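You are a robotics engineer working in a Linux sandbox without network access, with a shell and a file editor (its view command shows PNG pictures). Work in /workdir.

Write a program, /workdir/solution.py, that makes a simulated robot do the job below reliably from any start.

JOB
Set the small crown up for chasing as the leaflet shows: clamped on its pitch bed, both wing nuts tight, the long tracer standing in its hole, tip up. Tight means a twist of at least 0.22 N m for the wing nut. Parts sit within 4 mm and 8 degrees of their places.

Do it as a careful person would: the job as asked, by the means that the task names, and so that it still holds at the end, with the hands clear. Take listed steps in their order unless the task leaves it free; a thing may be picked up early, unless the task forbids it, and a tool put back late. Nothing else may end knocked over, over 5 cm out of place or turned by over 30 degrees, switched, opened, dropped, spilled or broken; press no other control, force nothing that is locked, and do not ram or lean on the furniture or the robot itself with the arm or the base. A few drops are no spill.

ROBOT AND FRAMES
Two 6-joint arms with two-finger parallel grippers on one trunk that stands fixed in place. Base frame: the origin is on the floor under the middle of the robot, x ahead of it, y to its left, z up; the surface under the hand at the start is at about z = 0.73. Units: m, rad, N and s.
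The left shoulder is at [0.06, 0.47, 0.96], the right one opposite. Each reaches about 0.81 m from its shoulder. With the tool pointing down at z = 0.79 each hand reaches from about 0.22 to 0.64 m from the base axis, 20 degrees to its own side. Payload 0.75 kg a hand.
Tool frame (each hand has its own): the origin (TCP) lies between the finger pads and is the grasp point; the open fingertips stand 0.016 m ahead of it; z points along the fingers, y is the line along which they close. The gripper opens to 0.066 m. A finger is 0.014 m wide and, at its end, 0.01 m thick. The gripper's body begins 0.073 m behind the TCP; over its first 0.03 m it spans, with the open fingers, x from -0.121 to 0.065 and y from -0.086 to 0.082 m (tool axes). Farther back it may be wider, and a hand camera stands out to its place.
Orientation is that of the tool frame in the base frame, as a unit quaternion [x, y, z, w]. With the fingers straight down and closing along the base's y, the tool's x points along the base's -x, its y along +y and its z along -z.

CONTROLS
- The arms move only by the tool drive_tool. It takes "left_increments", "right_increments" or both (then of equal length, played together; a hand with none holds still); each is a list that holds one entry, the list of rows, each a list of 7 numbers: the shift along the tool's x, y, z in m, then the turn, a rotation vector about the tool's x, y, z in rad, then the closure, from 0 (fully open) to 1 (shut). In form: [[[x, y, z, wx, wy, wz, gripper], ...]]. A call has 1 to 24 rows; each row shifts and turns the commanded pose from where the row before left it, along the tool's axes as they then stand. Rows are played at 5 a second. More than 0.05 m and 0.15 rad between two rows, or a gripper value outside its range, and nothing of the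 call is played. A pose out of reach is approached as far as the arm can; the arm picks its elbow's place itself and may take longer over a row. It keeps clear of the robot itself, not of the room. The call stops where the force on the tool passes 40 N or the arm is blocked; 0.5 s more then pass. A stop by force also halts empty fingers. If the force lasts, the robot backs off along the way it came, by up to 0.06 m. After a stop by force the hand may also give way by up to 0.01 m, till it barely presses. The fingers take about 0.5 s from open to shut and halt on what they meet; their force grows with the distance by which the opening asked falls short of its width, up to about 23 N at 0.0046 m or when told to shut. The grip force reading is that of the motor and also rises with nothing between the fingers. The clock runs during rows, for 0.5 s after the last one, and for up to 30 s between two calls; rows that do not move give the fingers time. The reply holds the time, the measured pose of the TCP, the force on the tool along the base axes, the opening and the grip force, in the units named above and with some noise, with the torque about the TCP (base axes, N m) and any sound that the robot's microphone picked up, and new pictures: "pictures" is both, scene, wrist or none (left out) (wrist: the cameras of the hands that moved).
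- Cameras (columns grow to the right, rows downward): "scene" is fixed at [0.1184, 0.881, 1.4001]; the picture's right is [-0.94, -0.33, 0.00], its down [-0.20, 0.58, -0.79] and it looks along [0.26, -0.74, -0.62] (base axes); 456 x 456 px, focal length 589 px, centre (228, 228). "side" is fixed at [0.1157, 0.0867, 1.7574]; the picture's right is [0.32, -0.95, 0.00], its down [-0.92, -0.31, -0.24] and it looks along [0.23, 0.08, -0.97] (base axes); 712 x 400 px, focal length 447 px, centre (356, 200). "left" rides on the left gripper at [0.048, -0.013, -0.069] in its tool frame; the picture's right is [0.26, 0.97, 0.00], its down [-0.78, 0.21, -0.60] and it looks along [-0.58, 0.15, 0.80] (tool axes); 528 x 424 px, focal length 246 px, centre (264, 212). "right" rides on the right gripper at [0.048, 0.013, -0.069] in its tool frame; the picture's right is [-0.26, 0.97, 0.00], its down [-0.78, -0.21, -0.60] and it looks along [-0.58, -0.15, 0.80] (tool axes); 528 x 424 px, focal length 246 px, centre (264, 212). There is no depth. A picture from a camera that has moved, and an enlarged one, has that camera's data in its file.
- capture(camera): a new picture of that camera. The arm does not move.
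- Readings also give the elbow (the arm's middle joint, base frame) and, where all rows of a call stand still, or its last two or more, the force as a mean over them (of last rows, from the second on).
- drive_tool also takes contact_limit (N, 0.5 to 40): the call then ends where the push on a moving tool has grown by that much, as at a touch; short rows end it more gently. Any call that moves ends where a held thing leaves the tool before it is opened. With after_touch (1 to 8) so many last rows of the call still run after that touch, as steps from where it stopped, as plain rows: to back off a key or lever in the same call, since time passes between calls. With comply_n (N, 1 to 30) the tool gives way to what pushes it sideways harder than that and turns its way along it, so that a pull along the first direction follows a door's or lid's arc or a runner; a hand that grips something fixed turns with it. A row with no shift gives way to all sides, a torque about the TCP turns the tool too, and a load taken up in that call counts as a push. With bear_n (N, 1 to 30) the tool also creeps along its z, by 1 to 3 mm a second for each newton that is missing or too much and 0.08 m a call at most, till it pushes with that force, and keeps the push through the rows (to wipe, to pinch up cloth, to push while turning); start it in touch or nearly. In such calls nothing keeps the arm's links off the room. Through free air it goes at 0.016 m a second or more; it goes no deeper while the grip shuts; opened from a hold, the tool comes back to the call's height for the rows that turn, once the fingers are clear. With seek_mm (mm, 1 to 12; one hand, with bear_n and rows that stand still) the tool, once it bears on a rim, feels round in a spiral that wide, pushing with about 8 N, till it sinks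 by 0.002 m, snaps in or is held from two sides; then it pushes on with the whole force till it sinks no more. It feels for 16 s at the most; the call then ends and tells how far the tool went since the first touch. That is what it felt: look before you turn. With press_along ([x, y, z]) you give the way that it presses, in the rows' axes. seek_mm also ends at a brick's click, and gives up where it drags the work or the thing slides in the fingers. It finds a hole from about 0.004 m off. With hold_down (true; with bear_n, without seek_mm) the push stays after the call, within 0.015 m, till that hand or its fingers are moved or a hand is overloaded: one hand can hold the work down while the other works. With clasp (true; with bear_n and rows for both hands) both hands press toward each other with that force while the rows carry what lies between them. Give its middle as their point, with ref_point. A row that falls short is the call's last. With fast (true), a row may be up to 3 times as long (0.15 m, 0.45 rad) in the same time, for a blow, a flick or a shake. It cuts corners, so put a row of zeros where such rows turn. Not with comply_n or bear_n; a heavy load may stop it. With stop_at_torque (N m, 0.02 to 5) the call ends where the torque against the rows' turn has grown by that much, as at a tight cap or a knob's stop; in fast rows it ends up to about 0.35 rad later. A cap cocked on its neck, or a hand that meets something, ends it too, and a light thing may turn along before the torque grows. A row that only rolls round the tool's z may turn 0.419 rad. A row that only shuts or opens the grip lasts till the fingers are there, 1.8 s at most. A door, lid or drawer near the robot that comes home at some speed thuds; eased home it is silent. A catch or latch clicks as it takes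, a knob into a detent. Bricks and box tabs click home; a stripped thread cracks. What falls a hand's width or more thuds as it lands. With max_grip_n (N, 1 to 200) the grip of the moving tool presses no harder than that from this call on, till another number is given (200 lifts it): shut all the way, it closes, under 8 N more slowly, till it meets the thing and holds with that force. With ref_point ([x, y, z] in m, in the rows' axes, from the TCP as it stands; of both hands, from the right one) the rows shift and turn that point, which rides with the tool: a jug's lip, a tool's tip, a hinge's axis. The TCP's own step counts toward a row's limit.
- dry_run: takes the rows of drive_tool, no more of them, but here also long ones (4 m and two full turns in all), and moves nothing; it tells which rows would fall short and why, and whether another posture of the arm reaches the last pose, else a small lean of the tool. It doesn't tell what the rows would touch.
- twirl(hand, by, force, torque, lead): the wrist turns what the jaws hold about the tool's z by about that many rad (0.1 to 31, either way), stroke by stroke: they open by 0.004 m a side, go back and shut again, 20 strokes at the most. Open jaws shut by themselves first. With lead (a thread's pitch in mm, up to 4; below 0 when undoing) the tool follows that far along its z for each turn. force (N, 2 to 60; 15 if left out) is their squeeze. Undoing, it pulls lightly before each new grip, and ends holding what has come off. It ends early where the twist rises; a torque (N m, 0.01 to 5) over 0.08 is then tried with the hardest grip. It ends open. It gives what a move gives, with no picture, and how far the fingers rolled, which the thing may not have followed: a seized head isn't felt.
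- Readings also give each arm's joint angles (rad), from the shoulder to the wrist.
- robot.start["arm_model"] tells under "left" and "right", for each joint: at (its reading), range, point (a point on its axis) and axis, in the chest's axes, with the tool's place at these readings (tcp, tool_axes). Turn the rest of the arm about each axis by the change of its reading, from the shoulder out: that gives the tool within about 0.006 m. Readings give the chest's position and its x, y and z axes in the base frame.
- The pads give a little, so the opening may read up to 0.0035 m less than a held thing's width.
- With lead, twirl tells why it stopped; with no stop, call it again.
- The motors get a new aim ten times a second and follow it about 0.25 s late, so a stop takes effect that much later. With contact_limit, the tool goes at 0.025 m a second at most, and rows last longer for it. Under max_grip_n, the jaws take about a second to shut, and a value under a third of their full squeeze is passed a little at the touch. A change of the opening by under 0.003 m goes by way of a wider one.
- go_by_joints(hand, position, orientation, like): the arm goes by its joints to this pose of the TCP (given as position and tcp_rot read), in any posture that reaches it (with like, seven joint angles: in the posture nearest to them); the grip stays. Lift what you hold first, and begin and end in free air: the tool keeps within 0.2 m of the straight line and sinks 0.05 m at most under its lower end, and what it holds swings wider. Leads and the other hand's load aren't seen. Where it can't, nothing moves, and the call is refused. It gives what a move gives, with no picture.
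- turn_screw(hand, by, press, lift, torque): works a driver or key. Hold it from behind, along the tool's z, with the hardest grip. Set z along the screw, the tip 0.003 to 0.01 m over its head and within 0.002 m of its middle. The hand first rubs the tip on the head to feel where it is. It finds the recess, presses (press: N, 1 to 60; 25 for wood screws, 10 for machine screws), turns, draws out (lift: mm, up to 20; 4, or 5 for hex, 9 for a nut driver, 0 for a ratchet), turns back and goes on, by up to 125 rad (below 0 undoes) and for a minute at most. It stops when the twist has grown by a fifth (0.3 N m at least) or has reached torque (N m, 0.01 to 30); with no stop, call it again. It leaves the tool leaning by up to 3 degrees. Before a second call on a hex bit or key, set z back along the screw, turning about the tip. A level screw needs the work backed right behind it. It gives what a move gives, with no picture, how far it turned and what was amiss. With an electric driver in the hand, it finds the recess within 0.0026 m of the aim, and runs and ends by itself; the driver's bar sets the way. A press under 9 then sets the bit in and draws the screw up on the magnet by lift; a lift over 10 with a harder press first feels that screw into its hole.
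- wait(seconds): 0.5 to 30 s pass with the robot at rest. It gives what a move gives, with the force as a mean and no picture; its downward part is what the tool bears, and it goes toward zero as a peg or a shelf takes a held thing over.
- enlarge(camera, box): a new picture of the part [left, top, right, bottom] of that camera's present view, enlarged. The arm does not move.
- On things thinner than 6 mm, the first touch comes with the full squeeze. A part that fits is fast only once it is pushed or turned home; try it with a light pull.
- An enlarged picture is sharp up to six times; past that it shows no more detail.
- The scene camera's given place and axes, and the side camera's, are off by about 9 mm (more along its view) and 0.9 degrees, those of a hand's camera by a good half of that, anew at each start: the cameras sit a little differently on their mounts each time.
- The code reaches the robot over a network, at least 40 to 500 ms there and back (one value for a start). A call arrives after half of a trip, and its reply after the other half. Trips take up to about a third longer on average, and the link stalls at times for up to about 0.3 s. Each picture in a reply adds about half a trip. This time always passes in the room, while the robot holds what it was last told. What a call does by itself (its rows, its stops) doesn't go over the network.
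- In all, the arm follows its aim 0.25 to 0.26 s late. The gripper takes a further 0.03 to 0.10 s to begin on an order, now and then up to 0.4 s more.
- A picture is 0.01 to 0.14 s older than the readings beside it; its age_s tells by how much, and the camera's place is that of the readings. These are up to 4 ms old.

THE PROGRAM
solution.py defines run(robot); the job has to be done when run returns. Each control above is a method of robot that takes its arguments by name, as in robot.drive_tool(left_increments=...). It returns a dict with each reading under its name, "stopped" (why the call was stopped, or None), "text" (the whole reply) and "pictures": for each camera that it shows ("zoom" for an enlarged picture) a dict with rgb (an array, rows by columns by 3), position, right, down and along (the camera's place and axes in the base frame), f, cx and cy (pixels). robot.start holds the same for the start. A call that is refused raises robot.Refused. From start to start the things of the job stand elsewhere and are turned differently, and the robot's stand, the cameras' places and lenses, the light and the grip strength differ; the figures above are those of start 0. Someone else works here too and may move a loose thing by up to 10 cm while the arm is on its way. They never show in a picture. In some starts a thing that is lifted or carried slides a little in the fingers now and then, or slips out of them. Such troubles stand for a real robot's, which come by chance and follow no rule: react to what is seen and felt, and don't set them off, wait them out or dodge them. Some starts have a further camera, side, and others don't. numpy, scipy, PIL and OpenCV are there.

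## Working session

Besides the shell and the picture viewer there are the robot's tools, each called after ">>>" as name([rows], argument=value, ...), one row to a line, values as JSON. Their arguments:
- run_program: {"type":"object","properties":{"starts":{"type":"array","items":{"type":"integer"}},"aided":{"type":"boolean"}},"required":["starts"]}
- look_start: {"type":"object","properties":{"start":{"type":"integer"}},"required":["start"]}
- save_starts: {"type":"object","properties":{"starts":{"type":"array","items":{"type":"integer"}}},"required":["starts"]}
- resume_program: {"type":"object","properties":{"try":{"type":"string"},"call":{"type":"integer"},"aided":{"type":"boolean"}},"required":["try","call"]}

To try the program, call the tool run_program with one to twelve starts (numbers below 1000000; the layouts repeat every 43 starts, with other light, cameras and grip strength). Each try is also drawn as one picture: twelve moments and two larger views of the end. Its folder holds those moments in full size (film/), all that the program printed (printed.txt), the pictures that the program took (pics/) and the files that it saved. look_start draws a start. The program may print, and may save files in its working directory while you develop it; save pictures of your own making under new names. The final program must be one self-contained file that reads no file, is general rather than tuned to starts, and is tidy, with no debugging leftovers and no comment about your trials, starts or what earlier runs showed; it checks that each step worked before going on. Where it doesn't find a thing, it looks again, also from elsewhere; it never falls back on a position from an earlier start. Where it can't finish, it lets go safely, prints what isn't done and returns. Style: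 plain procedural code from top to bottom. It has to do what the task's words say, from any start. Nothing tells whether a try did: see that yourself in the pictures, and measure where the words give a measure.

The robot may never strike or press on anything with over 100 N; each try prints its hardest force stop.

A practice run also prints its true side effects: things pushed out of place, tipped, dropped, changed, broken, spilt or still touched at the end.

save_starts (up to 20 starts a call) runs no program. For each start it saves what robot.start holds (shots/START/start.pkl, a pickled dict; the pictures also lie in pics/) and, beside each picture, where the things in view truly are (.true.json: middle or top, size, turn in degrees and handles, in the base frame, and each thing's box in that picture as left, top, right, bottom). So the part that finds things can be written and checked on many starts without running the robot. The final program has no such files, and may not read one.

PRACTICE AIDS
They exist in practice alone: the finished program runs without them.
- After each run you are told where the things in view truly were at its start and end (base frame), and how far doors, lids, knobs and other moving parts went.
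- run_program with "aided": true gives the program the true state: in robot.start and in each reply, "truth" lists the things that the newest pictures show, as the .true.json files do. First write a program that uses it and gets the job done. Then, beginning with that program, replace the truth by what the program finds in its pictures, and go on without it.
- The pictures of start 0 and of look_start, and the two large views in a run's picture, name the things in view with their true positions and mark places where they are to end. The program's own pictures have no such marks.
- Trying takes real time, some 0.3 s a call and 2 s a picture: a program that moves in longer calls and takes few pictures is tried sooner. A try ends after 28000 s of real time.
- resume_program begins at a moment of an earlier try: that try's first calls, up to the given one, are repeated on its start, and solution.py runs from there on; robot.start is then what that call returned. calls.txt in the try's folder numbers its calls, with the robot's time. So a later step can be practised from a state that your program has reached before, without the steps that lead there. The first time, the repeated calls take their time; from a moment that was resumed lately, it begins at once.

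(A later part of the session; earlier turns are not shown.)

View /workdir/pics/m.png

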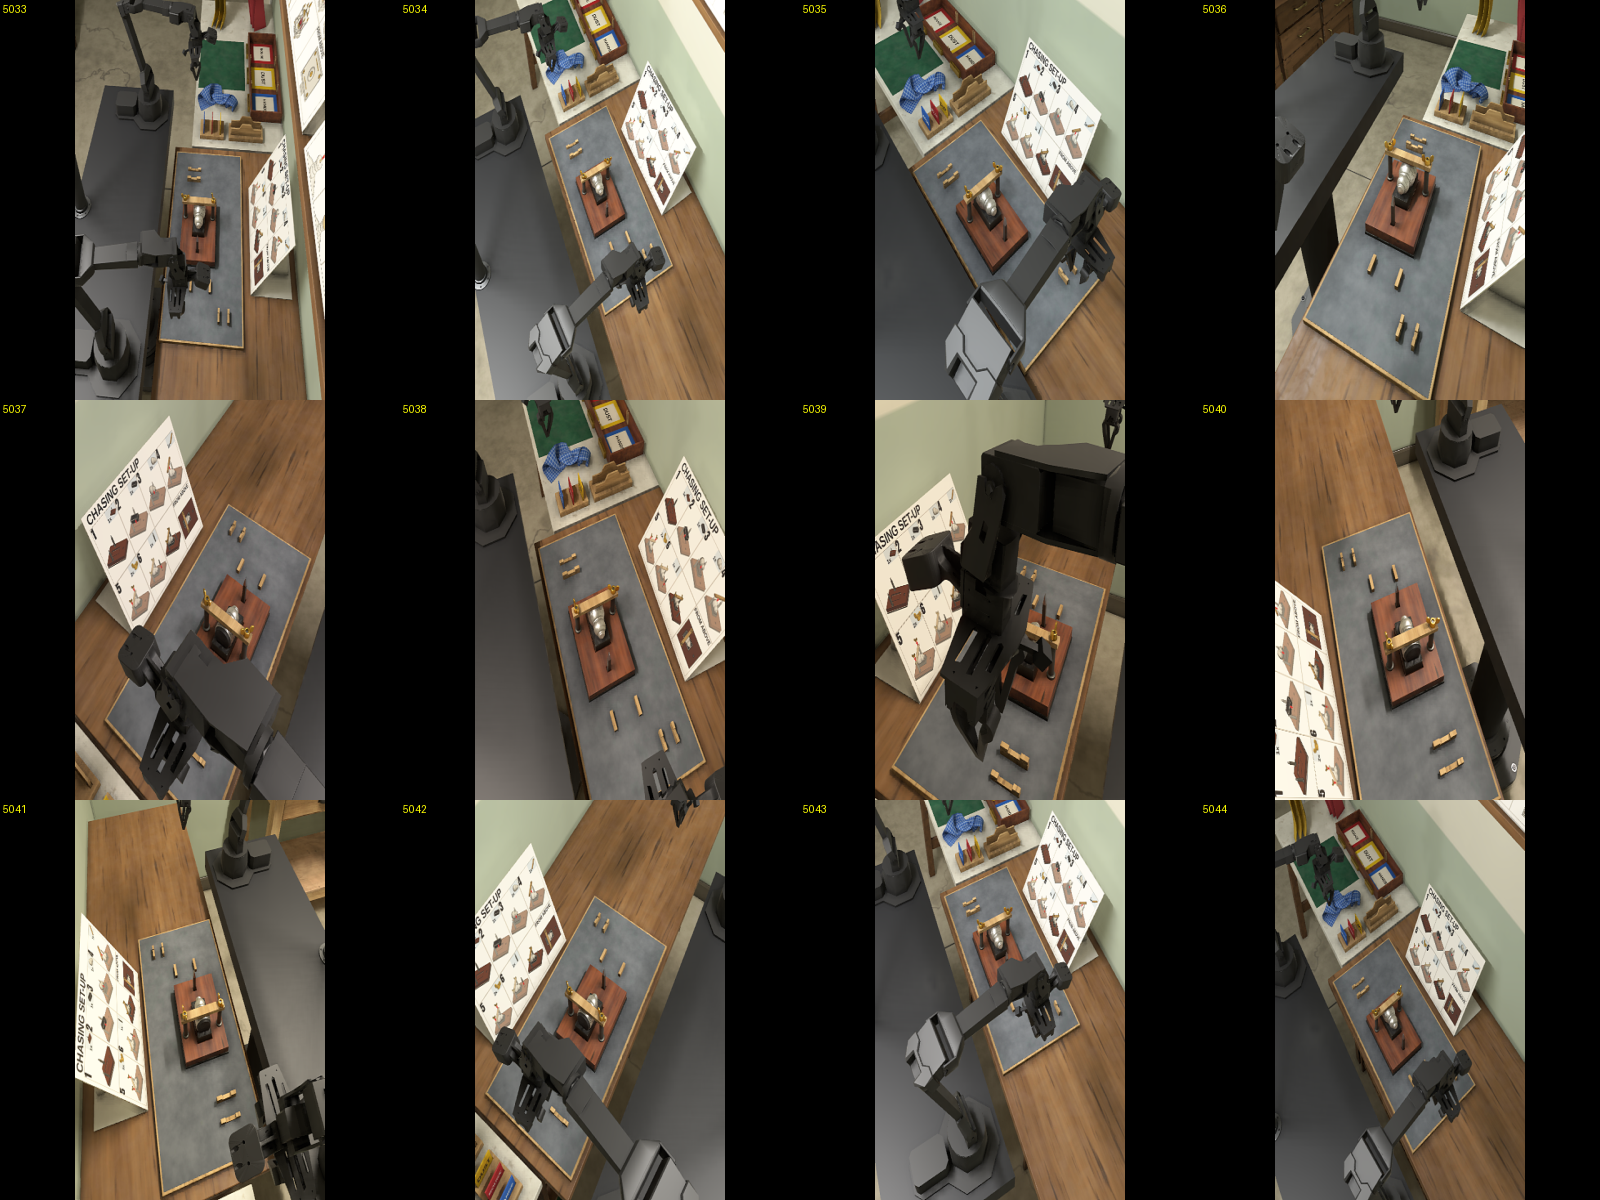

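```bash
cd /workdir && cmp solution.py final_v2.py && echo "identical to final_v2" && python3 -m py_compile solution.py && echo compiles && wc -l solution.py && grep -nE "open\(|pickle|truth|np\.load|imread|imwrite|\.save\(" solution.py; ls -l --time-style=full-iso solution.py final_v2.py; ls -d */ | head -30; find . -maxdepth 3 -type d -name '*066*' | head -20
```

```text
identical to final_v2
compiles
2128 solution.py
-rw-r--r-- 1 agent agent 101686 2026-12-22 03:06:15.436850000 +0000 final_v2.py
-rw-r--r-- 1 agent agent 101686 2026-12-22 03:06:15.291372588 +0000 solution.py
__pycache__/
exp/
pics/
runs/
shots/
src/
src_bak10/
src_bak11/
src_bak12/
src_bak13/
src_bak14/
src_bak15/
src_bak5/
src_bak6/
src_bak7/
src_bak8/
src_bak9/
start0/
./runs/066_start5035
./runs/066_start5034
./runs/066_start5042
./runs/066_start5039
./runs/066_start5041
./runs/066_start5036
./runs/066_start5033
./runs/066_start5044
./runs/066_start5040
./runs/066_start5038
./runs/066_start5043
./runs/066_start5037
```

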